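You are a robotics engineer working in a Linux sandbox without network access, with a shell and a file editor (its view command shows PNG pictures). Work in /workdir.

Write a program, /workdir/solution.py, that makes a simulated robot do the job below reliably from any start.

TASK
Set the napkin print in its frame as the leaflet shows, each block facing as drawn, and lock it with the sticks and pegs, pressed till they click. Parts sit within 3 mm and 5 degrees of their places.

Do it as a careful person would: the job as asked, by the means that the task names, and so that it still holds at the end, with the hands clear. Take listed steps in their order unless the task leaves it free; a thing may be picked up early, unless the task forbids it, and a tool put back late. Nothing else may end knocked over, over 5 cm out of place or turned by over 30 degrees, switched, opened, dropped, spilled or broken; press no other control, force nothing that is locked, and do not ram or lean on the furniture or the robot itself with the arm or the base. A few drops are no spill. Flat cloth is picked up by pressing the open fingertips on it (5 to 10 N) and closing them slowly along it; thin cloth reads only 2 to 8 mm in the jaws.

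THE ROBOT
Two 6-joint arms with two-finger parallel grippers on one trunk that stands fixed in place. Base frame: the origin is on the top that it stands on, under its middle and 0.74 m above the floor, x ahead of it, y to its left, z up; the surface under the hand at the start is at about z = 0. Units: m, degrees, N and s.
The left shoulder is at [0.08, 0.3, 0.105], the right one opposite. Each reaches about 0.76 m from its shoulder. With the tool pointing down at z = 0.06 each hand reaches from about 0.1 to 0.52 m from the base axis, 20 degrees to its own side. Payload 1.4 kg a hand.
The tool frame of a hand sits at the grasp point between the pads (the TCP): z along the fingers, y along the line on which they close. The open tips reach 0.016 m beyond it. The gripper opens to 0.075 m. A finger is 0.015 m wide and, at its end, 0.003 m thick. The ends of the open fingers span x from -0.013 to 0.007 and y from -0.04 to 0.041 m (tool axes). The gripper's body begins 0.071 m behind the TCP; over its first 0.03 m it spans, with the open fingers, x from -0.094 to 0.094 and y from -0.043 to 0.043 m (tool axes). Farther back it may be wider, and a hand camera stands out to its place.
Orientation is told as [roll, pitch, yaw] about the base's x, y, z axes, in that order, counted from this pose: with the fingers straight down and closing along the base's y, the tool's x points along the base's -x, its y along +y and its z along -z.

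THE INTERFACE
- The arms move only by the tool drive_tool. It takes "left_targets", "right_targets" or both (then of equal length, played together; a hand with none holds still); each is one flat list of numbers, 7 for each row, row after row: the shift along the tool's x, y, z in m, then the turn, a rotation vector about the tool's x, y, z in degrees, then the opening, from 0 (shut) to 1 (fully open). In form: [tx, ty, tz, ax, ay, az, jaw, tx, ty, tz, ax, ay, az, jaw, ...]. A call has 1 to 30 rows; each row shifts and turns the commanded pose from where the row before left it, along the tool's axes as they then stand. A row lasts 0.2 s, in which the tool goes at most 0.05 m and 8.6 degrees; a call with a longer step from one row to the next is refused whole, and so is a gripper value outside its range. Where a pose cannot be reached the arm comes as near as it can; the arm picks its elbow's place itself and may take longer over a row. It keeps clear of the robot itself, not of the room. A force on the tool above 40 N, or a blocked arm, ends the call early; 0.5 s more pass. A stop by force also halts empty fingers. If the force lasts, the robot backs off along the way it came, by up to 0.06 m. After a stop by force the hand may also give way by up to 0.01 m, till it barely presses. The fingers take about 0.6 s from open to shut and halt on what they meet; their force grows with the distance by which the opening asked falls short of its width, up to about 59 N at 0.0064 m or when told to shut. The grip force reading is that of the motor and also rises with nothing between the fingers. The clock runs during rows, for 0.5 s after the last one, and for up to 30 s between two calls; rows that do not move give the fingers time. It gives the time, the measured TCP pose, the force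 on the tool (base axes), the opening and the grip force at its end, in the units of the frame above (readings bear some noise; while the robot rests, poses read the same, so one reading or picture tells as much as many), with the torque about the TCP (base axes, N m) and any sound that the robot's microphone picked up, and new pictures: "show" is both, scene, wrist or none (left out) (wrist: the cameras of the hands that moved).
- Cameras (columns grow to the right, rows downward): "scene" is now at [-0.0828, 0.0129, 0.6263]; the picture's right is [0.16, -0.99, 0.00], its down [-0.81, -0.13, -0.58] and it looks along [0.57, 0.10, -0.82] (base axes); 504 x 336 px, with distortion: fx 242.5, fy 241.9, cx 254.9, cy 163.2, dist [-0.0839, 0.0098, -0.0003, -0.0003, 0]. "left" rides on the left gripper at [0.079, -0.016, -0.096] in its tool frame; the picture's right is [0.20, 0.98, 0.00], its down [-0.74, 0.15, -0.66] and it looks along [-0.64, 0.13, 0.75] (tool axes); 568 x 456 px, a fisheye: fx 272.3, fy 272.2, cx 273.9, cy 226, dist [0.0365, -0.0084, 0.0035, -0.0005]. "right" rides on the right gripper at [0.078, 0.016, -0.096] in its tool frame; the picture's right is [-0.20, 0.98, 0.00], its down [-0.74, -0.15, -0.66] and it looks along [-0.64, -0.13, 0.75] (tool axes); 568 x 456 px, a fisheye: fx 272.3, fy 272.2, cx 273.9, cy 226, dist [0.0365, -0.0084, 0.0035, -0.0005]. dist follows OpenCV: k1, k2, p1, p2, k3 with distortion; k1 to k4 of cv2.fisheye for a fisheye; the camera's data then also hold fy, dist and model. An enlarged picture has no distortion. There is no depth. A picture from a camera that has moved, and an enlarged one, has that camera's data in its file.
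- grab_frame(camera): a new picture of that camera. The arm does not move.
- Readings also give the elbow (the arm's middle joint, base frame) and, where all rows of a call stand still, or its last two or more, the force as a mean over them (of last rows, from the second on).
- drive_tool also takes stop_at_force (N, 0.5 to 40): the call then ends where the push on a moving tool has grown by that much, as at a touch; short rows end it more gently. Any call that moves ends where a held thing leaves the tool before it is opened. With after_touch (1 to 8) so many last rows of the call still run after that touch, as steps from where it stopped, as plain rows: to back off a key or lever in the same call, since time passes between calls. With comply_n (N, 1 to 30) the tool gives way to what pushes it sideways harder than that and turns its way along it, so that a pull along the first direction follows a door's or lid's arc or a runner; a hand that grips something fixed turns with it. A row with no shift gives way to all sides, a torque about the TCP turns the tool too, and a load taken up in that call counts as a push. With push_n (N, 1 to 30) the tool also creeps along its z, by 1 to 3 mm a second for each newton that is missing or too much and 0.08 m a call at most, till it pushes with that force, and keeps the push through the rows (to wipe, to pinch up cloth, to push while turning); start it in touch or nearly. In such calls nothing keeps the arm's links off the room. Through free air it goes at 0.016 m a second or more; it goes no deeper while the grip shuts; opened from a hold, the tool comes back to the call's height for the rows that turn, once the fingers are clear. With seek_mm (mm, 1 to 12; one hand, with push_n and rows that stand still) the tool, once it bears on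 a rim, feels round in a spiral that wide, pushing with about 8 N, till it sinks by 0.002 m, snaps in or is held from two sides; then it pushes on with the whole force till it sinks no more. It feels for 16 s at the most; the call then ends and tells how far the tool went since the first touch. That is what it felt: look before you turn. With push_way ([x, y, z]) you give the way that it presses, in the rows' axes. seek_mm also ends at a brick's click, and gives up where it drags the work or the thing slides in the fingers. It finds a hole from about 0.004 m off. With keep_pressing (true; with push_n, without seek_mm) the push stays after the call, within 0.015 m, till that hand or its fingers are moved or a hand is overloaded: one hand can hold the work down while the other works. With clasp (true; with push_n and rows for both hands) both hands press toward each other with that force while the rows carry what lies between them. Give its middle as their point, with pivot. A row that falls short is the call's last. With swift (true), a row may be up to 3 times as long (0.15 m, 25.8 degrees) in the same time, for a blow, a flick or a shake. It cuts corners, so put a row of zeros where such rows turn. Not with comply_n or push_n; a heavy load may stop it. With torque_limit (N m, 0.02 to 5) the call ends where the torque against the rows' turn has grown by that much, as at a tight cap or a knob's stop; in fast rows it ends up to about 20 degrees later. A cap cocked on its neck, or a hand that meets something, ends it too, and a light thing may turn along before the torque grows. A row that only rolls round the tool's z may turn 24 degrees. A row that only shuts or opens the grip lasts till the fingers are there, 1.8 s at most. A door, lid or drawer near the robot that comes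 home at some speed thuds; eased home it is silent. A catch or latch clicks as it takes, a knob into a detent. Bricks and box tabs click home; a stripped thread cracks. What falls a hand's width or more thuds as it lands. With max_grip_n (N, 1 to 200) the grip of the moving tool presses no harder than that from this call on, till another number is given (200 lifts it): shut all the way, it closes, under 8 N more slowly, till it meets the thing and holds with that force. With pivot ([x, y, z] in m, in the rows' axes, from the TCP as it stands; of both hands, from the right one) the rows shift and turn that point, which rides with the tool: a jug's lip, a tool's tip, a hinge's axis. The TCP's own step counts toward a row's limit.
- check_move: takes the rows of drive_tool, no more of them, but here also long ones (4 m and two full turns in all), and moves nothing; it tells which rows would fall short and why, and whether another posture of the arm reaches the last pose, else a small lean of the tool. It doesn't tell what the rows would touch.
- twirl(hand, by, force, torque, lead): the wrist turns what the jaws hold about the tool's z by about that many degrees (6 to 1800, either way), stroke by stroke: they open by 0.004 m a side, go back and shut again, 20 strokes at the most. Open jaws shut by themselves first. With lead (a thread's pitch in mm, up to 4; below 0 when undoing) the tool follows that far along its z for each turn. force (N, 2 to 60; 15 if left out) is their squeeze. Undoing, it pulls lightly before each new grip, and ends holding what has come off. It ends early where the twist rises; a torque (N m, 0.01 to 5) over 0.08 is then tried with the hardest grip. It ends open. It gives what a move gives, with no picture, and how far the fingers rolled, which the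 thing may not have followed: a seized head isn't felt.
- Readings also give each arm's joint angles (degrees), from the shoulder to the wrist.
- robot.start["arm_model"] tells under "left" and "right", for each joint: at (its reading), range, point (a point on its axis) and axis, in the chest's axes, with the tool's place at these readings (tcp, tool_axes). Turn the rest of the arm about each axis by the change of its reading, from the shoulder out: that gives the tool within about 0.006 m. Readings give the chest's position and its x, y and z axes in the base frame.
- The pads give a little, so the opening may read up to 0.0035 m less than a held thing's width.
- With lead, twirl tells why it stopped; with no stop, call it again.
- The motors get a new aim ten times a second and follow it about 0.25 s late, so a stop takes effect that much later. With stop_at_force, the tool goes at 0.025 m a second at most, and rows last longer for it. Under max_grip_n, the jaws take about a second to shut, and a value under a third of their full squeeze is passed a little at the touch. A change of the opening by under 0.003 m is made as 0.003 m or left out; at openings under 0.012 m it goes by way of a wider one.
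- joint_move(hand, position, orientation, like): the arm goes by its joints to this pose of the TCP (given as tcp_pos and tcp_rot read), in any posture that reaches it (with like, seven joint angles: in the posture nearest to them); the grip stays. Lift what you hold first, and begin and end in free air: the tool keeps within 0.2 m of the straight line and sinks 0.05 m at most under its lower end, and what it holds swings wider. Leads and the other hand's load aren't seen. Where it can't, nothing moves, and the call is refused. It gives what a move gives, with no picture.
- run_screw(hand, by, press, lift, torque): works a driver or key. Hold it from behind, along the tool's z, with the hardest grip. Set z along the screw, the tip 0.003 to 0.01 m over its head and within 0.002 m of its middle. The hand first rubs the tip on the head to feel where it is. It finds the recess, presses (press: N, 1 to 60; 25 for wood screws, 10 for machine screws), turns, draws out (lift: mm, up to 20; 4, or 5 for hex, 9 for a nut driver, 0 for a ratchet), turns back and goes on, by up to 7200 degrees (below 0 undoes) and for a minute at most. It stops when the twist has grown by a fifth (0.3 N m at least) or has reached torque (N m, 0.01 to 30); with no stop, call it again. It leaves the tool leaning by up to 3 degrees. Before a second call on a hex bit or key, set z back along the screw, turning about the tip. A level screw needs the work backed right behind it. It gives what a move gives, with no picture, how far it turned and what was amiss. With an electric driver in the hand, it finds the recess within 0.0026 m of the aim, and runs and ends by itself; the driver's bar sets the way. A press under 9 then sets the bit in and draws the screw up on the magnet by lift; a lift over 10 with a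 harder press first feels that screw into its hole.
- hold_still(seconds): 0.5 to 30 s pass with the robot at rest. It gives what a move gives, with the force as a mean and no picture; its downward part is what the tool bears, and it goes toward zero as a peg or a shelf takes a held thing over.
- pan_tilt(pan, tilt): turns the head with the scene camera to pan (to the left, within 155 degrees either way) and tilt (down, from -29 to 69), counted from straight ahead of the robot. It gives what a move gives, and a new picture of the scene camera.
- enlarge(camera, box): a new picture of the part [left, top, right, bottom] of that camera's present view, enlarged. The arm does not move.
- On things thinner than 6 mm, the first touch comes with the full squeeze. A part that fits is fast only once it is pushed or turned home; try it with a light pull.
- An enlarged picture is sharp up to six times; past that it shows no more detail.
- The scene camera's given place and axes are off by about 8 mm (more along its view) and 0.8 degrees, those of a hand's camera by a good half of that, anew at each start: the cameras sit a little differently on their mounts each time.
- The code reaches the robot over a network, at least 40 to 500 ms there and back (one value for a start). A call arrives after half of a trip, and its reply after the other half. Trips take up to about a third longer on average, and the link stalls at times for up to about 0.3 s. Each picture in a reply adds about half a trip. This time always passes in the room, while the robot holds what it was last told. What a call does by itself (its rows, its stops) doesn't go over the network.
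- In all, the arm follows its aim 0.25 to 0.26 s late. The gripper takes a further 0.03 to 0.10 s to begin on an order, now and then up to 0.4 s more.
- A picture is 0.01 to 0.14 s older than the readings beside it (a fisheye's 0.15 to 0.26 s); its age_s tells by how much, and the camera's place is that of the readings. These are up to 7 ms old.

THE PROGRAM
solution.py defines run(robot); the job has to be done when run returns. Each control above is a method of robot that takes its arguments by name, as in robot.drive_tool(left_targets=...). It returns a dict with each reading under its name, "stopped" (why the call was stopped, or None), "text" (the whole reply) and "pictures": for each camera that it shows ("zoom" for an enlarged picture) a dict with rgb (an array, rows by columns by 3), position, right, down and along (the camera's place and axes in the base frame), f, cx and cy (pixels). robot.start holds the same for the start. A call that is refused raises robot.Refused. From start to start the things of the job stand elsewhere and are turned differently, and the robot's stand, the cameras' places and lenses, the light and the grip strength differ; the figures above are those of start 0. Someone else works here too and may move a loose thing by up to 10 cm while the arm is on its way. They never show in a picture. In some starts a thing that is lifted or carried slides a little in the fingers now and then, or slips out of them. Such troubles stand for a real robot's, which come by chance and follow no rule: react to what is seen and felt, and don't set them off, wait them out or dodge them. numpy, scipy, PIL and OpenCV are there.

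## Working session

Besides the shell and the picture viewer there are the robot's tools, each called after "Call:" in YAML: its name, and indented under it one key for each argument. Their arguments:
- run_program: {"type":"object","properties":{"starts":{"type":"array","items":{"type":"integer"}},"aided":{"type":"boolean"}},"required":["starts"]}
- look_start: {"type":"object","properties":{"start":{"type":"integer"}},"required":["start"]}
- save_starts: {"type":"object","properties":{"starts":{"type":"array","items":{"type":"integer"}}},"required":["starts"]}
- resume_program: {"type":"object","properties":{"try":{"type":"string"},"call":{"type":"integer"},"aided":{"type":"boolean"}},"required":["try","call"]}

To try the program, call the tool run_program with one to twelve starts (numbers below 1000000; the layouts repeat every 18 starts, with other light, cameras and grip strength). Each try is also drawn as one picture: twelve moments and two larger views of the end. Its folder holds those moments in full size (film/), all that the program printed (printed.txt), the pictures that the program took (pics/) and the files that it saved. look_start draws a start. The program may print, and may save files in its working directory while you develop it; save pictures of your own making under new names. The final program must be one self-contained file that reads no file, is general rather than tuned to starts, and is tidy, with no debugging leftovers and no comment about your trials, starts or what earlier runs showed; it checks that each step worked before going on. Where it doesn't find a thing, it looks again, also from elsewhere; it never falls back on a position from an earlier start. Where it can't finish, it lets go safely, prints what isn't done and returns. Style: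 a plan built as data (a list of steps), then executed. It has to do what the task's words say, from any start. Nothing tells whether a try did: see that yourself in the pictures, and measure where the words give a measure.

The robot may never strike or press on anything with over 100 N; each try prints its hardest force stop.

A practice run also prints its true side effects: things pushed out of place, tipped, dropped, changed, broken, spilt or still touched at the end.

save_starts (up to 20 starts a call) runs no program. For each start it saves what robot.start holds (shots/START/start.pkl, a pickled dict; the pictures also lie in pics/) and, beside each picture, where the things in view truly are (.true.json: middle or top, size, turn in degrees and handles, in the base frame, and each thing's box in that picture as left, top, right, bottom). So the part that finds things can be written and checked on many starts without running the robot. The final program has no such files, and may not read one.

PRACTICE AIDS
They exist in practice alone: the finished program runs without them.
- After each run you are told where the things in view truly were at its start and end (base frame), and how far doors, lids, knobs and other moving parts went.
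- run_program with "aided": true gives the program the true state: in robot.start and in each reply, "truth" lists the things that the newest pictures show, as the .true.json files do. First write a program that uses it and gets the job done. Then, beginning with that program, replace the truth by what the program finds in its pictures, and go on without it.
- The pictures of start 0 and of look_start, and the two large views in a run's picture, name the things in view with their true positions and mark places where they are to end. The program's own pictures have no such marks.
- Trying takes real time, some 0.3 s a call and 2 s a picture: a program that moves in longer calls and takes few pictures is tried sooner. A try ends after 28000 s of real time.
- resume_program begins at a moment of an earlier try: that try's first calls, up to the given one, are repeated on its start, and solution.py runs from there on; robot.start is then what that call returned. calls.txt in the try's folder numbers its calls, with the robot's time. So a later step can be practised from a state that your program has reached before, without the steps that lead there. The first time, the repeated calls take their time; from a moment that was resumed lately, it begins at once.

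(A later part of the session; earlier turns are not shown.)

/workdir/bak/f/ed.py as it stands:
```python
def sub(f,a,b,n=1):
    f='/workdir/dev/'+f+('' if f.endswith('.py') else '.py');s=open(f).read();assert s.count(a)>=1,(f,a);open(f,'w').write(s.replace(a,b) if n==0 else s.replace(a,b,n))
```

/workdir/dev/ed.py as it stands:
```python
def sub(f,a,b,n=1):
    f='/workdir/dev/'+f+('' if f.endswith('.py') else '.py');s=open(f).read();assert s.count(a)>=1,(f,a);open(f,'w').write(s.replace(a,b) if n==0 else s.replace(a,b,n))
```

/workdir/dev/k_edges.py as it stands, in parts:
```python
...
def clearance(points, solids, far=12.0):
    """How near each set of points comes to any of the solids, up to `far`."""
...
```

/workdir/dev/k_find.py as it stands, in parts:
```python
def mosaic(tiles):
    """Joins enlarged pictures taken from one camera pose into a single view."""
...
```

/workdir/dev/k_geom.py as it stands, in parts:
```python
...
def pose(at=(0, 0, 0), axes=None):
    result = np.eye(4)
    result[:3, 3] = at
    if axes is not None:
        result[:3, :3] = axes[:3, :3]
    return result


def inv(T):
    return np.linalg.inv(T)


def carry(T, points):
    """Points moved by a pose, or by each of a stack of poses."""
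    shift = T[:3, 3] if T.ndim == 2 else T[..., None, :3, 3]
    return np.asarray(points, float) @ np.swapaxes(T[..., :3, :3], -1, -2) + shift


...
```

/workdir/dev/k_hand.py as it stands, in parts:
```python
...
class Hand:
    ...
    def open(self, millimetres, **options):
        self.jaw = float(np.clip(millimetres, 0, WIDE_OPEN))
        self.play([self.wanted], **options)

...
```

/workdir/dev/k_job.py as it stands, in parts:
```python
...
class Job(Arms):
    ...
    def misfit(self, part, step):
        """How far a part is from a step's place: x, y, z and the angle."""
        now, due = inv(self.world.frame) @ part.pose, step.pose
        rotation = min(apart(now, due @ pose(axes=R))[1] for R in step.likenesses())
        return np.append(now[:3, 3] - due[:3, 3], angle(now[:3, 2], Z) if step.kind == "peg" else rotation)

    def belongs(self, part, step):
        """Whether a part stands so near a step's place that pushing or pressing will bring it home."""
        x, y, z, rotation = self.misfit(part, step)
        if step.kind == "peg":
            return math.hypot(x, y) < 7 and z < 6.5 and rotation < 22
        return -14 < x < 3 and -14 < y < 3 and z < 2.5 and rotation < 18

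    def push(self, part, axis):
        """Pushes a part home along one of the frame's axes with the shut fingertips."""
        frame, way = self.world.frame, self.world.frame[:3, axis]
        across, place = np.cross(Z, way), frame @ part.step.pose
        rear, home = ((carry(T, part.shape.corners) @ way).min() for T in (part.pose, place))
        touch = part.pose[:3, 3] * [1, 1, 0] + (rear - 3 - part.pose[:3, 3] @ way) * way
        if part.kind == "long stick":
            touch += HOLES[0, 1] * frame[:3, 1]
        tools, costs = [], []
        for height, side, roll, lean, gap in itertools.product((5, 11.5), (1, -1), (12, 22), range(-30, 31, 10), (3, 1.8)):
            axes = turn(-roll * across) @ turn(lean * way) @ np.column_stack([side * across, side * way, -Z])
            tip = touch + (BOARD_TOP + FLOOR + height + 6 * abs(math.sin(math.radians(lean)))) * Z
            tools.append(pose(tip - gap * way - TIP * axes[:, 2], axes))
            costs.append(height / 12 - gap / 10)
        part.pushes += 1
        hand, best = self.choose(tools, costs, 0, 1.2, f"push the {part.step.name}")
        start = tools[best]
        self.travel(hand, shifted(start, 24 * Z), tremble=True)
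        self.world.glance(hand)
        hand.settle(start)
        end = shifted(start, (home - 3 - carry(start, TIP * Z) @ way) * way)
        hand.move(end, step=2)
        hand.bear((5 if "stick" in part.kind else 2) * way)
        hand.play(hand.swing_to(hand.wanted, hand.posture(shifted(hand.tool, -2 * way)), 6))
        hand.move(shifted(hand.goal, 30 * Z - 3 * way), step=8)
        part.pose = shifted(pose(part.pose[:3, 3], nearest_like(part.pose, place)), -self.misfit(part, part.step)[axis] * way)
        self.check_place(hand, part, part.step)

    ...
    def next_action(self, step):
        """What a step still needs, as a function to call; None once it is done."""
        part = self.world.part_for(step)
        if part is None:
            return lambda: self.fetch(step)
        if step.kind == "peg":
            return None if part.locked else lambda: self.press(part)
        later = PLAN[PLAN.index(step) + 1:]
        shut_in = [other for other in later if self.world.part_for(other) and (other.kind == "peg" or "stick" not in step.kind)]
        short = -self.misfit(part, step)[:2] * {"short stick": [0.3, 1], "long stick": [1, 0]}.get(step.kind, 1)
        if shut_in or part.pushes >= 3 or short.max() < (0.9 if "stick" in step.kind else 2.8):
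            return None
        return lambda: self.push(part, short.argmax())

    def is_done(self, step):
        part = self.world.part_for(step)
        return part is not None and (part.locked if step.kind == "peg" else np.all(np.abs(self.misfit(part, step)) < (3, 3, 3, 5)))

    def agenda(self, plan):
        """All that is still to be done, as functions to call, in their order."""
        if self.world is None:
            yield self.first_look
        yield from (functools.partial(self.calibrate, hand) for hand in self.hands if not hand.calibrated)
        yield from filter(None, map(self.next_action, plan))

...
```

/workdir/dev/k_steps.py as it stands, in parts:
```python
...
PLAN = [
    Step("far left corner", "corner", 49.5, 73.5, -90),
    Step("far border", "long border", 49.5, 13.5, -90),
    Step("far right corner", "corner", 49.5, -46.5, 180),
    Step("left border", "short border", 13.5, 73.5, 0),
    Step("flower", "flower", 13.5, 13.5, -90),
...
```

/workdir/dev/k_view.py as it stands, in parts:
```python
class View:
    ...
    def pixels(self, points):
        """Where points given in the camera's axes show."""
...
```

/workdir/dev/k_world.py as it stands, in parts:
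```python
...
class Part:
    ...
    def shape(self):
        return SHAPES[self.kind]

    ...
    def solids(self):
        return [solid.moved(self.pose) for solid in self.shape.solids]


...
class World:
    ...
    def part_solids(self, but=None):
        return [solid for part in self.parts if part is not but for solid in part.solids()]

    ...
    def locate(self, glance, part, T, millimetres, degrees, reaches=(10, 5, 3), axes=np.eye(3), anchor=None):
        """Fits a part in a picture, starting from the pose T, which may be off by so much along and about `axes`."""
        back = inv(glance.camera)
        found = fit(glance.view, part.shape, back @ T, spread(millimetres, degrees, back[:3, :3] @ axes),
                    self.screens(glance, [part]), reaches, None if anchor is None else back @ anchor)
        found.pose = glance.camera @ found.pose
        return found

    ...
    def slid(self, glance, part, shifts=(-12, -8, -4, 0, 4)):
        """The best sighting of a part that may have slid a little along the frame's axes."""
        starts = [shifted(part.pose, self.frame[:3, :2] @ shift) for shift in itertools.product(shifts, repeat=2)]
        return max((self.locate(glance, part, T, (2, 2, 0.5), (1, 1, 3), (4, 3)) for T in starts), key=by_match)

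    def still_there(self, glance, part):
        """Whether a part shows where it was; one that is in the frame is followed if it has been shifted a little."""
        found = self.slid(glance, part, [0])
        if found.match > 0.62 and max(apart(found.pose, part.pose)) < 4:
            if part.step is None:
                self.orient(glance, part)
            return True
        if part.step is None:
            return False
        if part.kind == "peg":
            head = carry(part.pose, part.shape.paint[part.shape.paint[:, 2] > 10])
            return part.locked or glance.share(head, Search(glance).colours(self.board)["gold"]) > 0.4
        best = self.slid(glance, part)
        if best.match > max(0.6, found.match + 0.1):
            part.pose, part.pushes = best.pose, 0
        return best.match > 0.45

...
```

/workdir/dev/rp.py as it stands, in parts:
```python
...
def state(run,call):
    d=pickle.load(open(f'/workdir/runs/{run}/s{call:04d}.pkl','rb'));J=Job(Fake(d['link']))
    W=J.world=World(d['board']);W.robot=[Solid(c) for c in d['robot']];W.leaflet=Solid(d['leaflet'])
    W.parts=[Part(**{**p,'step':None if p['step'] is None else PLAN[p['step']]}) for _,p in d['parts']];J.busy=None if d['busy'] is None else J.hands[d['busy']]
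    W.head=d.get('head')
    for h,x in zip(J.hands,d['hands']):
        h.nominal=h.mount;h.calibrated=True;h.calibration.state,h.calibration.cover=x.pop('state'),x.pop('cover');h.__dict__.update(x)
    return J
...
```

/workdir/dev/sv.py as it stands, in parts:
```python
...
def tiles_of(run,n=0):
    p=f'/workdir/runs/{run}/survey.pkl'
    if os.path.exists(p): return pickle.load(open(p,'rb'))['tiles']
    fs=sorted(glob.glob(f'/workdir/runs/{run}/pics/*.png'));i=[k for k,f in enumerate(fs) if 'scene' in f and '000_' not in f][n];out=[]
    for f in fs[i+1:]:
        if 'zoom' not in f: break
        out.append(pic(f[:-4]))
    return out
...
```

Call:
run_program:
  starts: [288,289,290,291,292,293,294,295,296,297]

```text
start 288: the program ran to its end; ended at 1386 s after 710 calls; force stops 0; side effects: none; picture: runs/047_start288/film.png
truly, at the start (base frame, m): corner block middle [0.203, 0.23, 0.021], turned -169.0 degrees; corner block middle [0.235, 0.28, 0.021], turned -90.0 degrees; corner block middle [0.294, 0.399, 0.021], turned -79.0 degrees; corner block middle [0.267, -0.129, 0.021], turned 76.0 degrees; long border block middle [0.43, 0.232, 0.021], turned 97.0 degrees; long border block middle [0.309, 0.296, 0.021], turned 103.0 degrees; short border block middle [0.244, -0.08, 0.021], turned -157.0 degrees; short border block middle [0.326, 0.215, 0.021], turned 23.0 degrees; flower block middle [0.309, -0.34, 0.021], turned -45.0 degrees; long locking stick middle [0.41, 0.05, 0.018], turned -90.0 degrees; short locking stick middle [0.437, -0.186, 0.018], turned -150.0 degrees; taper peg middle [0.42, -0.334, 0.017], turned 149.0 degrees; taper peg middle [0.445, -0.081, 0.017], turned -103.0 degrees; printing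 parts board middle [0.325, 0.05, 0.011], turned -90.0 degrees; printing frame middle [0.29, 0.05, 0.019], turned -90.0 degrees; dress form middle [0.61, 0.52, 0.03], turned 80.0 degrees
truly, at the end (base frame, m): corner block middle [0.268, 0.004, 0.03], turned 90.0 degrees; corner block middle [0.34, 0.123, 0.03], turned -90.0 degrees; corner block middle [0.268, 0.124, 0.03], turned 0.0 degrees; corner block middle [0.339, 0.004, 0.03], turned -180.0 degrees; long border block middle [0.268, 0.064, 0.03], turned 90.0 degrees; long border block middle [0.34, 0.064, 0.03], turned -90.0 degrees; short border block middle [0.304, 0.123, 0.03], turned 0.0 degrees; short border block middle [0.304, 0.004, 0.03], turned 180.0 degrees; flower block middle [0.304, 0.064, 0.03], turned -90.0 degrees; long locking stick middle [0.251, 0.05, 0.027], turned -90.0 degrees; short locking stick middle [0.304, -0.013, 0.027], turned 180.0 degrees; taper peg middle [0.239, 0.063, 0.035], turned -34.0 degrees; taper peg middle [0.303, -0.025, 0.035], turned -48.0 degrees
Trying again: the short border is not where it was.
The print is set and locked.

start 289: the program ran to its end; ended at 1488 s after 709 calls; force stops 0; side effects: none; picture: runs/047_start289/film.png
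truly, at the start (base frame, m): corner block middle [0.17, 0.019, 0.012], turned 111.0 degrees; corner block middle [0.315, 0.311, 0.021], turned 134.0 degrees; corner block middle [0.439, 0.219, 0.021], turned -52.0 degrees; corner block middle [0.276, 0.246, 0.021], turned -78.0 degrees; long border block middle [0.423, 0.296, 0.021], turned 149.0 degrees; long border block middle [0.333, 0.455, 0.021], turned 42.0 degrees; short border block middle [0.304, -0.063, 0.021], turned -23.0 degrees; short border block middle [0.365, -0.101, 0.021], turned -119.0 degrees; flower block middle [0.215, -0.268, 0.021], turned 6.0 degrees; long locking stick middle [0.437, 0.012, 0.018], turned 124.0 degrees; short locking stick middle [0.474, -0.267, 0.016], turned -143.0 degrees; taper peg middle [0.369, -0.297, 0.016], turned -90.0 degrees; taper peg middle [0.275, -0.17, 0.017], turned -19.0 degrees; printing parts board middle [0.325, 0.1, 0.011], turned -90.0 degrees; printing frame middle [0.29, 0.1, 0.019], turned -90.0 degrees; printing leaflet middle [0.641, 0.05, 0.133], turned -85.0 degrees
truly, at the end (base frame, m): corner block middle [0.268, 0.054, 0.03], turned 90.0 degrees; corner block middle [0.268, 0.174, 0.03], turned 0.0 degrees; corner block middle [0.34, 0.174, 0.03], turned -90.0 degrees; corner block middle [0.339, 0.054, 0.03], turned 180.0 degrees; long border block middle [0.268, 0.114, 0.03], turned 90.0 degrees; long border block middle [0.34, 0.114, 0.03], turned -90.0 degrees; short border block middle [0.304, 0.174, 0.03], turned 0.0 degrees; short border block middle [0.304, 0.054, 0.03], turned 180.0 degrees; flower block middle [0.304, 0.114, 0.03], turned -90.0 degrees; long locking stick middle [0.251, 0.1, 0.027], turned 90.0 degrees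; short locking stick middle [0.304, 0.038, 0.027], turned 180.0 degrees; taper peg middle [0.304, 0.024, 0.035], turned 56.0 degrees; taper peg middle [0.238, 0.113, 0.035], turned 49.0 degrees
Trying again: something is in the way of the right hand.
The print is set and locked.

start 290: the program ran to its end; ended at 725 s after 415 calls; force stops 0; side effects: none; picture: runs/047_start290/film.png
truly, at the start (base frame, m): corner block middle [0.172, 0.145, 0.015], turned 115.0 degrees; corner block middle [0.166, 0.256, 0.012], turned 29.0 degrees; corner block middle [0.243, 0.398, 0.021], turned 7.0 degrees; corner block middle [0.33, 0.207, 0.021], turned -63.0 degrees; long border block middle [0.399, 0.233, 0.021], turned 116.0 degrees; long border block middle [0.308, 0.285, 0.021], turned -54.0 degrees; short border block middle [0.276, -0.131, 0.021], turned -155.0 degrees; short border block middle [0.33, -0.115, 0.021], turned -90.0 degrees; flower block middle [0.428, -0.162, 0.021], turned 73.0 degrees; long locking stick middle [0.494, 0.049, 0.005], turned -94.0 degrees; short locking stick middle [0.303, -0.244, 0.018], turned 158.0 degrees; taper peg middle [0.223, -0.191, 0.017], turned -142.0 degrees; taper peg middle [0.346, -0.168, 0.017], turned -160.0 degrees; printing parts board middle [0.325, 0.05, 0.011], turned -90.0 degrees; printing frame middle [0.29, 0.05, 0.019], turned -90.0 degrees; printing leaflet middle [0.629, -0.025, 0.133], turned -84.0 degrees
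truly, at the end (base frame, m): corner block middle [0.172, 0.145, 0.015], turned 115.0 degrees; corner block middle [0.166, 0.256, 0.012], turned 29.0 degrees; corner block middle [0.328, 0.001, 0.03], turned 171.0 degrees; corner block middle [0.337, 0.123, 0.03], turned -90.0 degrees; long border block middle [0.399, 0.233, 0.021], turned 116.0 degrees; long border block middle [0.34, 0.064, 0.03], turned -90.0 degrees; short border block middle [0.29, -0.004, 0.03], turned -180.0 degrees; short border block middle [0.302, 0.123, 0.03], turned 0.0 degrees; flower block middle [0.304, 0.064, 0.03], turned -90.0 degrees; long locking stick middle [0.494, 0.049, 0.005], turned -94.0 degrees; short locking stick middle [0.303, -0.244, 0.018], turned 158.0 degrees; taper peg middle [0.223, -0.191, 0.017], turned -142.0 degrees; taper peg middle [0.346, -0.168, 0.017], turned -160.0 degrees
Trying again: the right arm was stopped: stopped in row 17 (right hand): the held thing left the tool; the commanded pose is now the measured one.
Trying again: the right border is not in its place.
Trying again: no hand can get there to take the short border.
Trying again: no hand can get there to take the short border.
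Trying again: no hand can get there to take the short border.
Trying again: no hand can get there to take the short border.
Trying again: no hand can get there to take the short border.
Stopping, as too many attempts have failed.
Not done: far right corner, right border, near left corner, near border, near right corner, short stick, long stick, near peg, right peg.

start 291: the program ran to its end; ended at 1265 s after 713 calls; force stops 0; side effects: none; picture: runs/047_start291/film.png
truly, at the start (base frame, m): corner block middle [0.183, 0.165, 0.018], turned -41.0 degrees; corner block middle [0.485, 0.3, 0.012], turned 52.0 degrees; corner block middle [0.262, 0.36, 0.021], turned 87.0 degrees; corner block middle [0.284, 0.237, 0.021], turned -109.0 degrees; long border block middle [0.363, 0.26, 0.021], turned 117.0 degrees; long border block middle [0.233, 0.456, 0.021], turned 5.0 degrees; short border block middle [0.245, -0.065, 0.021], turned 0.0 degrees; short border block middle [0.354, -0.044, 0.021], turned -166.0 degrees; flower block middle [0.261, -0.22, 0.021], turned 61.0 degrees; long locking stick middle [0.419, 0.033, 0.018], turned -92.0 degrees; short locking stick middle [0.319, -0.317, 0.005], turned -10.0 degrees; taper peg middle [0.465, -0.213, 0.013], turned -33.0 degrees; taper peg middle [0.422, -0.345, 0.008], turned -58.0 degrees; printing parts board middle [0.325, 0.1, 0.011], turned -90.0 degrees; printing frame middle [0.29, 0.1, 0.019], turned -90.0 degrees; printing leaflet middle [0.627, 0.044, 0.133], turned -80.0 degrees
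truly, at the end (base frame, m): corner block middle [0.268, 0.174, 0.03], turned 0.0 degrees; corner block middle [0.268, 0.054, 0.03], turned 90.0 degrees; corner block middle [0.34, 0.054, 0.03], turned -180.0 degrees; corner block middle [0.34, 0.174, 0.03], turned -90.0 degrees; long border block middle [0.268, 0.114, 0.03], turned 90.0 degrees; long border block middle [0.34, 0.114, 0.03], turned -90.0 degrees; short border block middle [0.304, 0.174, 0.03], turned 0.0 degrees; short border block middle [0.304, 0.054, 0.03], turned -180.0 degrees; flower block middle [0.304, 0.114, 0.03], turned -90.0 degrees; long locking stick middle [0.251, 0.1, 0.027], turned -90.0 degrees; short locking stick middle [0.304, 0.037, 0.027], turned 0.0 degrees; taper peg middle [0.239, 0.113, 0.035], turned -78.0 degrees; taper peg middle [0.303, 0.025, 0.035], turned -52.0 degrees
The print is set and locked.

start 292: the program ran to its end; ended at 1431 s after 772 calls; force stops 0; side effects: none; picture: runs/047_start292/film.png
truly, at the start (base frame, m): corner block middle [0.175, 0.088, 0.015], turned -101.0 degrees; corner block middle [0.246, 0.463, 0.021], turned 128.0 degrees; corner block middle [0.175, 0.332, 0.016], turned 126.0 degrees; corner block middle [0.415, 0.24, 0.021], turned -101.0 degrees; long border block middle [0.359, 0.273, 0.021], turned -75.0 degrees; long border block middle [0.342, 0.434, 0.021], turned 58.0 degrees; short border block middle [0.268, -0.038, 0.021], turned 92.0 degrees; short border block middle [0.362, -0.074, 0.021], turned 175.0 degrees; flower block middle [0.235, -0.113, 0.021], turned 4.0 degrees; long locking stick middle [0.44, 0.037, 0.018], turned 79.0 degrees; short locking stick middle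 [0.308, -0.312, 0.016], turned -59.0 degrees; taper peg middle [0.32, -0.167, 0.017], turned -70.0 degrees; taper peg middle [0.319, -0.219, 0.017], turned -161.0 degrees; printing parts board middle [0.325, 0.1, 0.011], turned -90.0 degrees; printing frame middle [0.29, 0.1, 0.019], turned -90.0 degrees; printing leaflet middle [0.608, 0.065, 0.133], turned -86.0 degrees
truly, at the end (base frame, m): corner block middle [0.268, 0.174, 0.03], turned 0.0 degrees; corner block middle [0.34, 0.174, 0.03], turned -90.0 degrees; corner block middle [0.268, 0.054, 0.03], turned 90.0 degrees; corner block middle [0.34, 0.054, 0.03], turned -180.0 degrees; long border block middle [0.34, 0.114, 0.03], turned -90.0 degrees; long border block middle [0.268, 0.114, 0.03], turned 90.0 degrees; short border block middle [0.304, 0.054, 0.03], turned 180.0 degrees; short border block middle [0.304, 0.174, 0.03], turned 0.0 degrees; flower block middle [0.304, 0.114, 0.03], turned -90.0 degrees; long locking stick middle [0.251, 0.1, 0.027], turned -90.0 degrees; short locking stick middle [0.304, 0.037, 0.027], turned 0.0 degrees; taper peg middle [0.302, 0.025, 0.035], turned -31.0 degrees; taper peg middle [0.238, 0.114, 0.035], turned 53.0 degrees
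Trying again: something is in the way of the left hand.
Trying again: the corner is not where it was.
The print is set and locked.

start 293: the program ran to its end; ended at 1304 s after 650 calls; force stops 0; side effects: none; picture: runs/047_start293/film.png
truly, at the start (base frame, m): corner block middle [0.084, 0.044, 0.012], turned -58.0 degrees; corner block middle [0.248, 0.36, 0.021], turned -24.0 degrees; corner block middle [0.27, 0.452, 0.021], turned -137.0 degrees; corner block middle [0.305, 0.228, 0.021], turned -19.0 degrees; long border block middle [0.386, 0.262, 0.021], turned -1.0 degrees; long border block middle [0.335, 0.375, 0.021], turned 122.0 degrees; short border block middle [0.262, -0.038, 0.021], turned 58.0 degrees; short border block middle [0.386, -0.048, 0.021], turned 162.0 degrees; flower block middle [0.295, -0.203, 0.021], turned -90.0 degrees; long locking stick middle [0.41, 0.1, 0.018], turned -90.0 degrees; short locking stick middle [0.398, -0.143, 0.018], turned -5.0 degrees; taper peg middle [0.467, -0.035, 0.013], turned -12.0 degrees; taper peg middle [0.391, -0.334, 0.008], turned -179.0 degrees; printing parts board middle [0.325, 0.1, 0.011], turned -90.0 degrees; printing frame middle [0.29, 0.1, 0.019], turned -90.0 degrees; printing leaflet middle [0.643, 0.042, 0.133], turned -86.0 degrees
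truly, at the end (base frame, m): corner block middle [0.268, 0.054, 0.03], turned 90.0 degrees; corner block middle [0.268, 0.174, 0.03], turned 0.0 degrees; corner block middle [0.34, 0.054, 0.03], turned 180.0 degrees; corner block middle [0.34, 0.174, 0.03], turned -90.0 degrees; long border block middle [0.268, 0.114, 0.03], turned 90.0 degrees; long border block middle [0.34, 0.114, 0.03], turned -90.0 degrees; short border block middle [0.304, 0.174, 0.03], turned 0.0 degrees; short border block middle [0.304, 0.054, 0.03], turned 180.0 degrees; flower block middle [0.304, 0.114, 0.03], turned -90.0 degrees; long locking stick middle [0.251, 0.1, 0.027], turned -90.0 degrees; short locking stick middle [0.304, 0.037, 0.027], turned 0.0 degrees; taper peg middle [0.238, 0.113, 0.035], turned -56.0 degrees; taper peg middle [0.303, 0.024, 0.035], turned 83.0 degrees
Trying again: the long border is not where it was.
The print is set and locked.

start 294: the program ran to its end; ended at 1481 s after 647 calls; force stops 0; side effects: none; picture: runs/047_start294/film.png
truly, at the start (base frame, m): corner block middle [0.094, 0.015, 0.012], turned -77.0 degrees; corner block middle [0.294, 0.328, 0.021], turned 142.0 degrees; corner block middle [0.304, 0.44, 0.021], turned 154.0 degrees; corner block middle [0.242, 0.289, 0.021], turned -69.0 degrees; long border block middle [0.354, 0.265, 0.021], turned -90.0 degrees; long border block middle [0.222, 0.483, 0.021], turned 159.0 degrees; short border block middle [0.219, -0.085, 0.021], turned 92.0 degrees; short border block middle [0.331, -0.1, 0.021], turned -176.0 degrees; flower block middle [0.205, -0.223, 0.021], turned -35.0 degrees; long locking stick middle [0.405, 0.007, 0.018],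 turned -76.0 degrees; short locking stick middle [0.428, -0.246, 0.016], turned -178.0 degrees; taper peg middle [0.404, -0.137, 0.017], turned -35.0 degrees; taper peg middle [0.386, -0.2, 0.017], turned 76.0 degrees; printing parts board middle [0.275, 0.1, 0.011], turned -90.0 degrees; printing leaflet middle [0.593, 0.109, 0.133], turned -102.0 degrees; printing frame middle [0.24, 0.1, 0.019], turned -90.0 degrees
truly, at the end (base frame, m): corner block middle [0.218, 0.054, 0.03], turned 90.0 degrees; corner block middle [0.29, 0.054, 0.03], turned 180.0 degrees; corner block middle [0.218, 0.174, 0.03], turned 0.0 degrees; corner block middle [0.29, 0.174, 0.03], turned -90.0 degrees; long border block middle [0.289, 0.114, 0.03], turned -90.0 degrees; long border block middle [0.218, 0.114, 0.03], turned 90.0 degrees; short border block middle [0.254, 0.054, 0.03], turned 180.0 degrees; short border block middle [0.254, 0.174, 0.03], turned 0.0 degrees; flower block middle [0.254, 0.114, 0.03], turned -90.0 degrees; long locking stick middle [0.201, 0.1, 0.027], turned 90.0 degrees; short locking stick middle [0.254, 0.038, 0.027], turned -180.0 degrees; taper peg middle [0.254, 0.025, 0.035], turned 42.0 degrees; taper peg middle [0.189, 0.113, 0.035], turned -72.0 degrees
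The print is set and locked.

start 295: the program ran to its end; ended at 1450 s after 790 calls; force stops 0; side effects: none; picture: runs/047_start295/film.png
truly, at the start (base frame, m): corner block middle [0.161, 0.168, 0.012], turned -111.0 degrees; corner block middle [0.484, 0.22, 0.012], turned -120.0 degrees; corner block middle [0.417, 0.318, 0.021], turned -69.0 degrees; corner block middle [0.27, -0.041, 0.021], turned -2.0 degrees; long border block middle [0.316, 0.287, 0.021], turned -35.0 degrees; long border block middle [0.286, 0.477, 0.021], turned -61.0 degrees; short border block middle [0.381, -0.096, 0.021], turned 44.0 degrees; short border block middle [0.401, -0.031, 0.021], turned -136.0 degrees; flower block middle [0.256, -0.21, 0.021], turned 84.0 degrees; long locking stick middle [0.41, 0.1, 0.018], turned -90.0 degrees; short locking stick middle [0.399, -0.34, 0.014], turned -82.0 degrees; taper peg middle [0.466, -0.215, 0.013], turned -30.0 degrees; taper peg middle [0.355, -0.247, 0.017], turned -47.0 degrees; printing parts board middle [0.325, 0.1, 0.011], turned -90.0 degrees; printing frame middle [0.29, 0.1, 0.019], turned -90.0 degrees; printing leaflet middle [0.64, 0.029, 0.133], turned -86.0 degrees
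truly, at the end (base frame, m): corner block middle [0.268, 0.173, 0.03], turned 0.0 degrees; corner block middle [0.268, 0.054, 0.03], turned 90.0 degrees; corner block middle [0.34, 0.173, 0.03], turned -90.0 degrees; corner block middle [0.34, 0.054, 0.03], turned -180.0 degrees; long border block middle [0.34, 0.114, 0.03], turned -90.0 degrees; long border block middle [0.268, 0.114, 0.03], turned 90.0 degrees; short border block middle [0.304, 0.173, 0.03], turned 0.0 degrees; short border block middle [0.304, 0.054, 0.03], turned -180.0 degrees; flower block middle [0.304, 0.114, 0.03], turned -90.0 degrees; long locking stick middle [0.251, 0.1, 0.027], turned -90.0 degrees; short locking stick middle [0.304, 0.037, 0.027], turned 0.0 degrees; taper peg middle [0.238, 0.113, 0.035], turned -122.0 degrees; taper peg middle [0.303, 0.024, 0.035], turned 72.0 degrees
Trying again: the corner is not where it was.
Trying again: the right arm has not got there.
The print is set and locked.

start 296: the program ran to its end; ended at 1851 s after 792 calls; force stops 0; side effects: none; picture: runs/047_start296/film.png
truly, at the start (base frame, m): corner block middle [0.133, 0.166, 0.018], turned 120.0 degrees; corner block middle [0.289, 0.266, 0.021], turned -109.0 degrees; corner block middle [0.118, 0.3, 0.012], turned -123.0 degrees; corner block middle [0.229, 0.215, 0.021], turned 118.0 degrees; long border block middle [0.385, 0.216, 0.021], turned 174.0 degrees; long border block middle [0.286, 0.411, 0.021], turned 79.0 degrees; short border block middle [0.235, -0.095, 0.021], turned 33.0 degrees; short border block middle [0.374, -0.159, 0.021], turned 49.0 degrees; flower block middle [0.227, -0.194, 0.021], turned -44.0 degrees; long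 locking stick middle [0.397, 0.077, 0.018], turned -79.0 degrees; short locking stick middle [0.177, -0.315, 0.018], turned -25.0 degrees; taper peg middle [0.379, -0.232, 0.022], turned -13.0 degrees; taper peg middle [0.436, -0.281, 0.008], turned 63.0 degrees; printing parts board middle [0.275, 0.05, 0.011], turned -90.0 degrees; printing frame middle [0.24, 0.05, 0.019], turned -90.0 degrees; printing leaflet middle [0.587, 0.042, 0.133], turned -84.0 degrees
truly, at the end (base frame, m): corner block middle [0.218, 0.124, 0.03], turned 0.0 degrees; corner block middle [0.289, 0.124, 0.03], turned -90.0 degrees; corner block middle [0.218, 0.004, 0.03], turned 90.0 degrees; corner block middle [0.289, 0.004, 0.03], turned -180.0 degrees; long border block middle [0.218, 0.064, 0.03], turned 90.0 degrees; long border block middle [0.289, 0.064, 0.03], turned -90.0 degrees; short border block middle [0.254, 0.124, 0.03], turned 0.0 degrees; short border block middle [0.254, 0.004, 0.03], turned -180.0 degrees; flower block middle [0.254, 0.064, 0.03], turned -90.0 degrees; long locking stick middle [0.201, 0.05, 0.027], turned -90.0 degrees; short locking stick middle [0.254, -0.012, 0.027], turned -180.0 degrees; taper peg middle [0.188, 0.063, 0.035], turned 34.0 degrees; taper peg middle [0.253, -0.026, 0.035], turned -35.0 degrees
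The print is set and locked.

start 297: the program ran to its end; ended at 1352 s after 744 calls; force stops 0; side effects: none; picture: runs/047_start297/film.png
truly, at the start (base frame, m): corner block middle [0.205, 0.171, 0.021], turned 45.0 degrees; corner block middle [0.448, 0.192, 0.021], turned 27.0 degrees; corner block middle [0.238, 0.341, 0.021], turned -111.0 degrees; corner block middle [0.39, 0.109, 0.021], turned 115.0 degrees; long border block middle [0.309, 0.189, 0.021], turned -99.0 degrees; long border block middle [0.322, 0.338, 0.021], turned 21.0 degrees; short border block middle [0.381, -0.162, 0.021], turned 157.0 degrees; short border block middle [0.24, -0.139, 0.021], turned 89.0 degrees; flower block middle [0.235, -0.239, 0.021], turned 75.0 degrees; long locking stick middle [0.427, -0.096, 0.018], turned -89.0 degrees; short locking stick middle [0.388, -0.216, 0.018], turned -4.0 degrees; taper peg middle [0.298, -0.375, 0.017], turned -6.0 degrees; taper peg middle [0.463, -0.259, 0.014], turned 14.0 degrees; printing parts board middle [0.325, 0.0, 0.011], turned -90.0 degrees; printing leaflet middle [0.624, -0.062, 0.133], turned -87.0 degrees; dress form middle [0.61, 0.47, 0.03], turned 80.0 degrees
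truly, at the end (base frame, m): corner block middle [0.34, 0.073, 0.03], turned -90.0 degrees; corner block middle [0.268, 0.074, 0.03], turned 0.0 degrees; corner block middle [0.34, -0.046, 0.03], turned 180.0 degrees; corner block middle [0.268, -0.046, 0.03], turned 90.0 degrees; long border block middle [0.34, 0.014, 0.03], turned -90.0 degrees; long border block middle [0.268, 0.014, 0.03], turned 90.0 degrees; short border block middle [0.304, -0.046, 0.03], turned 180.0 degrees; short border block middle [0.304, 0.074, 0.03], turned 0.0 degrees; flower block middle [0.304, 0.014, 0.03], turned -90.0 degrees; long locking stick middle [0.251, 0.0, 0.027], turned -90.0 degrees; short locking stick middle [0.303, -0.063, 0.027], turned 0.0 degrees; taper peg middle [0.238, 0.013, 0.035], turned -33.0 degrees; taper peg middle [0.302, -0.075, 0.035], turned -116.0 degrees
Trying again: something is in the way of the right hand.
Trying again: the grip on the peg reads 19.1 mm.
The print is set and locked.
```

```bash
cd /workdir; cmp solution.py bak/clean_f.py && echo same; ls -la --time-style=full-iso runs/047_start*/printed.txt | cut -c30-; ls runs/047_start290/film; ls runs/047_start290/pics | grep png | sort -n | tail -150 | tr '\n' ' '
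```

```text
same
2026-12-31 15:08:36.487422038 +0000 runs/047_start288/printed.txt
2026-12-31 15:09:47.431425030 +0000 runs/047_start289/printed.txt
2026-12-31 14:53:06.715382821 +0000 runs/047_start290/printed.txt
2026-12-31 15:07:03.779418127 +0000 runs/047_start291/printed.txt
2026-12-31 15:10:41.399427306 +0000 runs/047_start292/printed.txt
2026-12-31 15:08:14.271421101 +0000 runs/047_start293/printed.txt
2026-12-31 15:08:41.391422244 +0000 runs/047_start294/printed.txt
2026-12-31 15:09:35.699424535 +0000 runs/047_start295/printed.txt
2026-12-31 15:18:04.411445992 +0000 runs/047_start296/printed.txt
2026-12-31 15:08:53.575422758 +0000 runs/047_start297/printed.txt
00_0s.png
01_62s.png
02_88s.png
03_130s.png
04_168s.png
05_240s.png
06_300s.png
07_417s.png
08_500s.png
09_666s.png
10_702s.png
11_725s.png
011_zoom.png 012_zoom.png 013_zoom.png 014_zoom.png 015_zoom.png 020_left.png 021_zoom.png 026_left.png 031_left.png 036_left.png 041_left.png 046_left.png 051_left.png 060_right.png 061_zoom.png 066_right.png 071_right.png 076_right.png 081_right.png 085_right.png 090_right.png 101_left.png 104_left.png 110_left.png 119_left.png 123_left.png 129_left.png 132_left.png 137_left.png 142_left.png 146_left.png 153_left.png 155_left.png 164_left.png 172_left.png 176_left.png 187_right.png 189_right.png 195_right.png 206_right.png 210_right.png 217_right.png 221_right.png 230_right.png 244_right.png 251_right.png 256_right.png 268_scene.png 269_zoom.png 270_zoom.png 271_zoom.png 272_zoom.png 273_zoom.png 274_zoom.png 275_zoom.png 276_zoom.png 277_scene.png 278_zoom.png 279_zoom.png 280_zoom.png 281_zoom.png 282_zoom.png 283_zoom.png 284_zoom.png 285_zoom.png 294_left.png 302_scene.png 303_zoom.png 304_zoom.png 305_zoom.png 306_zoom.png 307_zoom.png 308_zoom.png 309_zoom.png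 310_zoom.png 319_left.png 324_left.png 331_left.png 336_left.png 340_left.png 345_left.png 353_left.png 364_right.png 367_right.png 375_right.png 383_right.png 387_right.png 393_scene.png 394_zoom.png 395_zoom.png 396_zoom.png 397_zoom.png 398_zoom.png 399_zoom.png 400_zoom.png 401_zoom.png 402_scene.png 403_zoom.png 404_zoom.png 405_zoom.png 406_zoom.png 407_zoom.png 408_zoom.png 409_zoom.png 410_zoom.png 411_scene.png 412_zoom.png 413_zoom.png 414_zoom.png 415_zoom.png 416_zoom.png 417_zoom.png 418_zoom.png 419_zoom.png 420_scene.png 421_zoom.png 422_zoom.png 423_zoom.png 424_zoom.png 425_zoom.png 426_zoom.png 427_zoom.png 428_zoom.png 429_scene.png 430_zoom.png 431_zoom.png 432_zoom.png 433_zoom.png 434_zoom.png 435_zoom.png 436_zoom.png 437_zoom.png 438_scene.png 439_zoom.png 440_zoom.png 441_zoom.png 442_zoom.png 443_zoom.png 444_zoom.png 445_zoom.png 446_zoom.png 447_scene.png 448_zoom.png 449_zoom.png 450_zoom.png 451_zoom.png 452_zoom.png 453_zoom.png 454_zoom.png 455_zoom.png 
```

View /workdir/runs/047_start290/film.png

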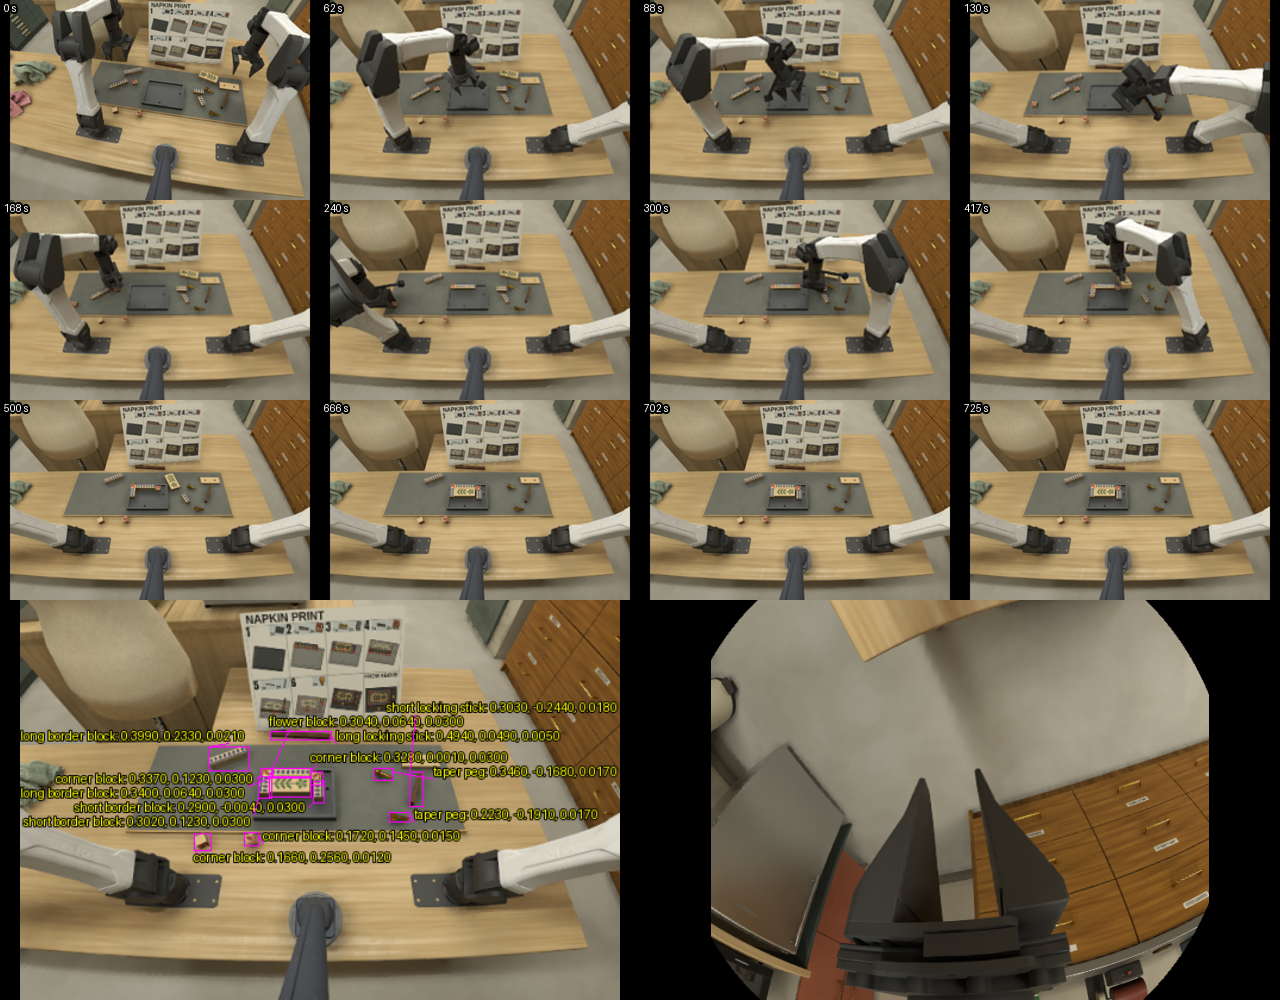

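```bash
cd /workdir; python - <<'E'
import sys;sys.argv=sys.argv[:1]
exec(open('/workdir/dev/sv.py').read())
R='/workdir/runs/047_start290/pics/'
a=[cv2.imread(R+n+'.png') for n in ('256_right','340_left','383_right')]
row2=[]
for n in (1,2,4):
    v=mosaic(tiles_of('047_start290',n));c=v.pixels(carry(inv(v.pose),(310,20,20))).astype(int)
    row2.append(cv2.resize(v.rgb[max(c[1]-190,0):c[1]+190,c[0]-237:c[0]+237,::-1],(568,456)))
cv2.imwrite('/workdir/pics/m.png',cv2.resize(np.vstack([np.hstack(a),np.hstack(row2)]),None,fx=.85,fy=.85,interpolation=cv2.INTER_AREA))
E
sed -n 203,222p runs/047_start290/calls.txt | tr '\n' ';'
```

```text
203 374.0 s drive_tool;204 376.2 s drive_tool;205 378.4 s drive_tool;206 380.5 s drive_tool;207 381.5 s drive_tool;208 382.8 s drive_tool;209 383.8 s drive_tool;210 385.6 s drive_tool;211 385.7 s grab_frame;212 386.8 s drive_tool;213 386.9 s check_move;214 387.0 s check_move;215 393.4 s drive_tool;216 394.2 s drive_tool;217 394.2 s grab_frame;218 397.4 s drive_tool;219 399.5 s drive_tool;220 401.7 s drive_tool;221 403.9 s drive_tool;222 404.0 s grab_frame;
```

View /workdir/pics/m.png

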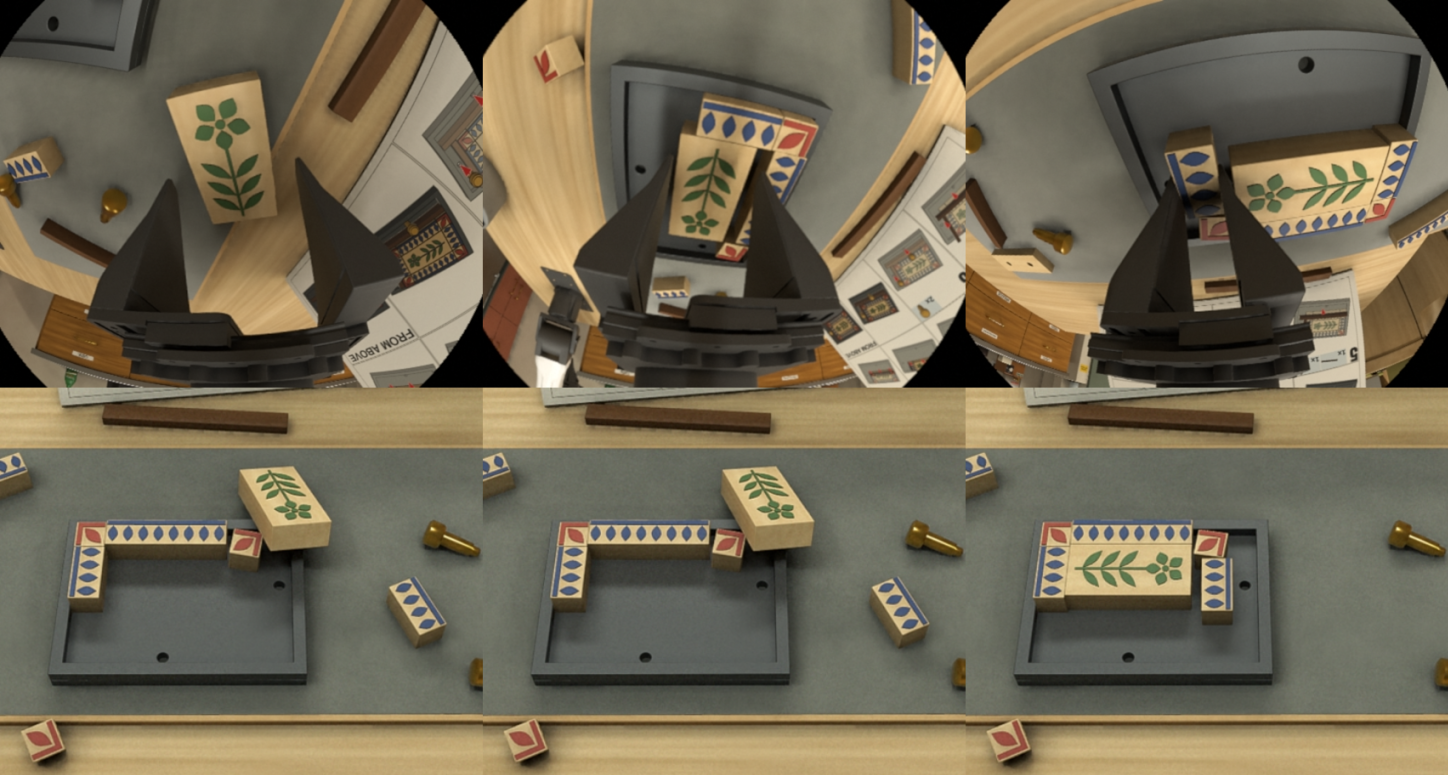

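```bash
cd /workdir; cat > /tmp/e.py <<'E'
from ed import sub
s=open('/workdir/dev/k_job.py').read()
a=s.index('        later = PLAN[PLAN.index(step) + 1:]');b=s.index('    def is_done(')
sub('k_job',s[a:b],'''        short = -self.misfit(part, step)[:2] * {"short stick": [0.3, 1], "long stick": [1, 0]}.get(step.kind, 1)
        axes = [axis for axis in np.argsort(-short) if short[axis] >= (0.9 if "stick" in step.kind else 2.8) and self.pushable(part, axis)]
        return functools.partial(self.push, part, axes[0]) if axes and part.pushes < 3 else None

''')
sub('k_job','''    def push(self, part, axis):''','''    def pushable(self, part, axis):
        """Whether the fingers have room behind a part, with no loose part against it and no peg in yet."""
        world, way = self.world, self.world.frame[:3, axis]
        behind = part.pose[:3, 3] - (np.ptp(carry(part.pose, part.shape.corners) @ way) / 2 + 8) * way
        loose = [solid for other in world.parts if other.step is None for solid in other.solids()]
        return (clearance(behind[None, None], world.part_solids(part))[0] > 7 and clearance(carry(part.pose[None], part.shape.skin), loose)[0] > 5
                and not any(other.kind == "peg" and other.step for other in world.parts))

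    def push(self, part, axis):''')
sub('k_job','''        return -14 < x < 3 and -14 < y < 3 and z < 2.5 and rotation < 18''','''        return -22 < x < 3 and -22 < y < 3 and max(x, y) > -14 and z < 2.5 and rotation < 18''')
sub('k_world','''        best = self.slid(glance, part)
''','''        best = max(self.slid(glance, part), self.locate(glance, part, self.frame @ part.step.pose, (2, 2, 0.5), (1, 1, 3), (4, 3)), key=by_match)
''')
E
PYTHONPATH=dev python /tmp/e.py
cat > /tmp/t.py <<'E'
exec(open('/workdir/dev/rp.py').read())
import sys
# every saved PUSH moment must still count as pushable; every FETCH moment must ask for no new push
import re
bad=n=0
for log in sorted(glob.glob('/workdir/runs/04[46]*/log.txt')):
    run=log.split('/')[-2];t=open(log).read()
    ev=[(m[1],m[2],int(m[3])) for m in re.finditer(r'^(PUSH|FETCH) (.*?) call (\d+)',t,re.M)]
    last={c:(k,w) for k,w,c in ev}
    for call,(kind,what) in last.items():
        try: J=state(run,call)
        except FileNotFoundError: continue
        a=next(J.agenda(PLAN),None);n+=1
        got='PUSH' if isinstance(a,functools.partial) else 'FETCH'
        if got!=kind: bad+=1;print(run,call,kind,what,'->',got,a.args[0].step.name if got=='PUSH' else '',J.misfit(a.args[0],a.args[0].step) if got=='PUSH' else '')
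print(bad,n)
E
timeout 560 python /tmp/t.py
```

```text
044_start269 330 FETCH near left corner -> PUSH far right corner [-1.1 -6.5  0.1  2.1]
044_start269 355 FETCH near border -> PUSH far right corner [-1.1 -6.5  0.1  2.1]
044_start269 381 FETCH near border -> PUSH far right corner [-1.1 -6.5  0.1  2.1]
044_start269 390 FETCH near border -> PUSH far right corner [-1.1 -6.5  0.1  2.1]
044_start269 425 FETCH near right corner -> PUSH far right corner [-1.1 -6.5  0.1  2.1]
044_start269 466 FETCH near right corner -> PUSH far right corner [-1.1 -6.5  0.1  2.1]
044_start269 534 FETCH near right corner -> PUSH far right corner [-1.1 -6.5  0.1  2.1]
044_start269 543 FETCH near right corner -> PUSH far right corner [-1.1 -6.5  0.1  2.1]
044_start269 565 FETCH near right corner -> PUSH far right corner [-1.1 -6.5  0.1  2.1]
044_start269 570 FETCH near right corner -> PUSH far right corner [-1.1 -6.5  0.1  2.1]
044_start269 591 FETCH near right corner -> PUSH far right corner [-1.1 -6.5  0.1  2.1]
044_start269 615 FETCH near right corner -> PUSH far right corner [-1.1 -6.5  0.1  2.1]
044_start269 624 FETCH near right corner -> PUSH far right corner [-1.1 -6.5  0.1  2.1]
044_start269 630 FETCH near right corner -> PUSH far right corner [-1.1 -6.5  0.1  2.1]
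044_start269 651 FETCH near right corner -> PUSH far right corner [-1.1 -6.5  0.1  2.1]
044_start269 656 FETCH near right corner -> PUSH far right corner [-1.1 -6.5  0.1  2.1]
044_start269 662 FETCH near right corner -> PUSH far right corner [-1.1 -6.5  0.1  2.1]
044_start269 670 FETCH near right corner -> PUSH far right corner [-1.1 -6.5  0.1  2.1]
044_start269 690 FETCH near right corner -> PUSH far right corner [-1.1 -6.5  0.1  2.1]
044_start269 696 FETCH near right corner -> PUSH far right corner [-1.1 -6.5  0.1  2.1]
044_start269 720 FETCH near right corner -> PUSH far right corner [-1.1 -6.5  0.1  2.1]
044_start269 725 FETCH near right corner -> PUSH far right corner [-1.1 -6.5  0.1  2.1]
044_start269 732 FETCH near right corner -> PUSH far right corner [-1.1 -6.5  0.1  2.1]
044_start269 737 FETCH short stick -> PUSH far right corner [-1.1 -6.5  0.1  2.1]
044_start269 748 FETCH short stick -> PUSH far right corner [-1.1 -6.5  0.1  2.1]
044_start269 791 FETCH short stick -> PUSH far right corner [-1.1 -6.5  0.1  2.1]
044_start269 797 FETCH short stick -> PUSH far right corner [-1.1 -6.5  0.1  2.1]
044_start269 837 FETCH short stick -> PUSH far right corner [-1.1 -6.5  0.1  2.1]
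044_start269 878 FETCH short stick -> PUSH far right corner [-1.1 -6.5  0.1  2.1]
044_start269 920 FETCH short stick -> PUSH far right corner [-1.1 -6.5  0.1  2.1]
044_start269 961 FETCH short stick -> PUSH far right corner [-1.1 -6.5  0.1  2.1]
044_start269 967 FETCH short stick -> PUSH far right corner [-1.1 -6.5  0.1  2.1]
32 594
```

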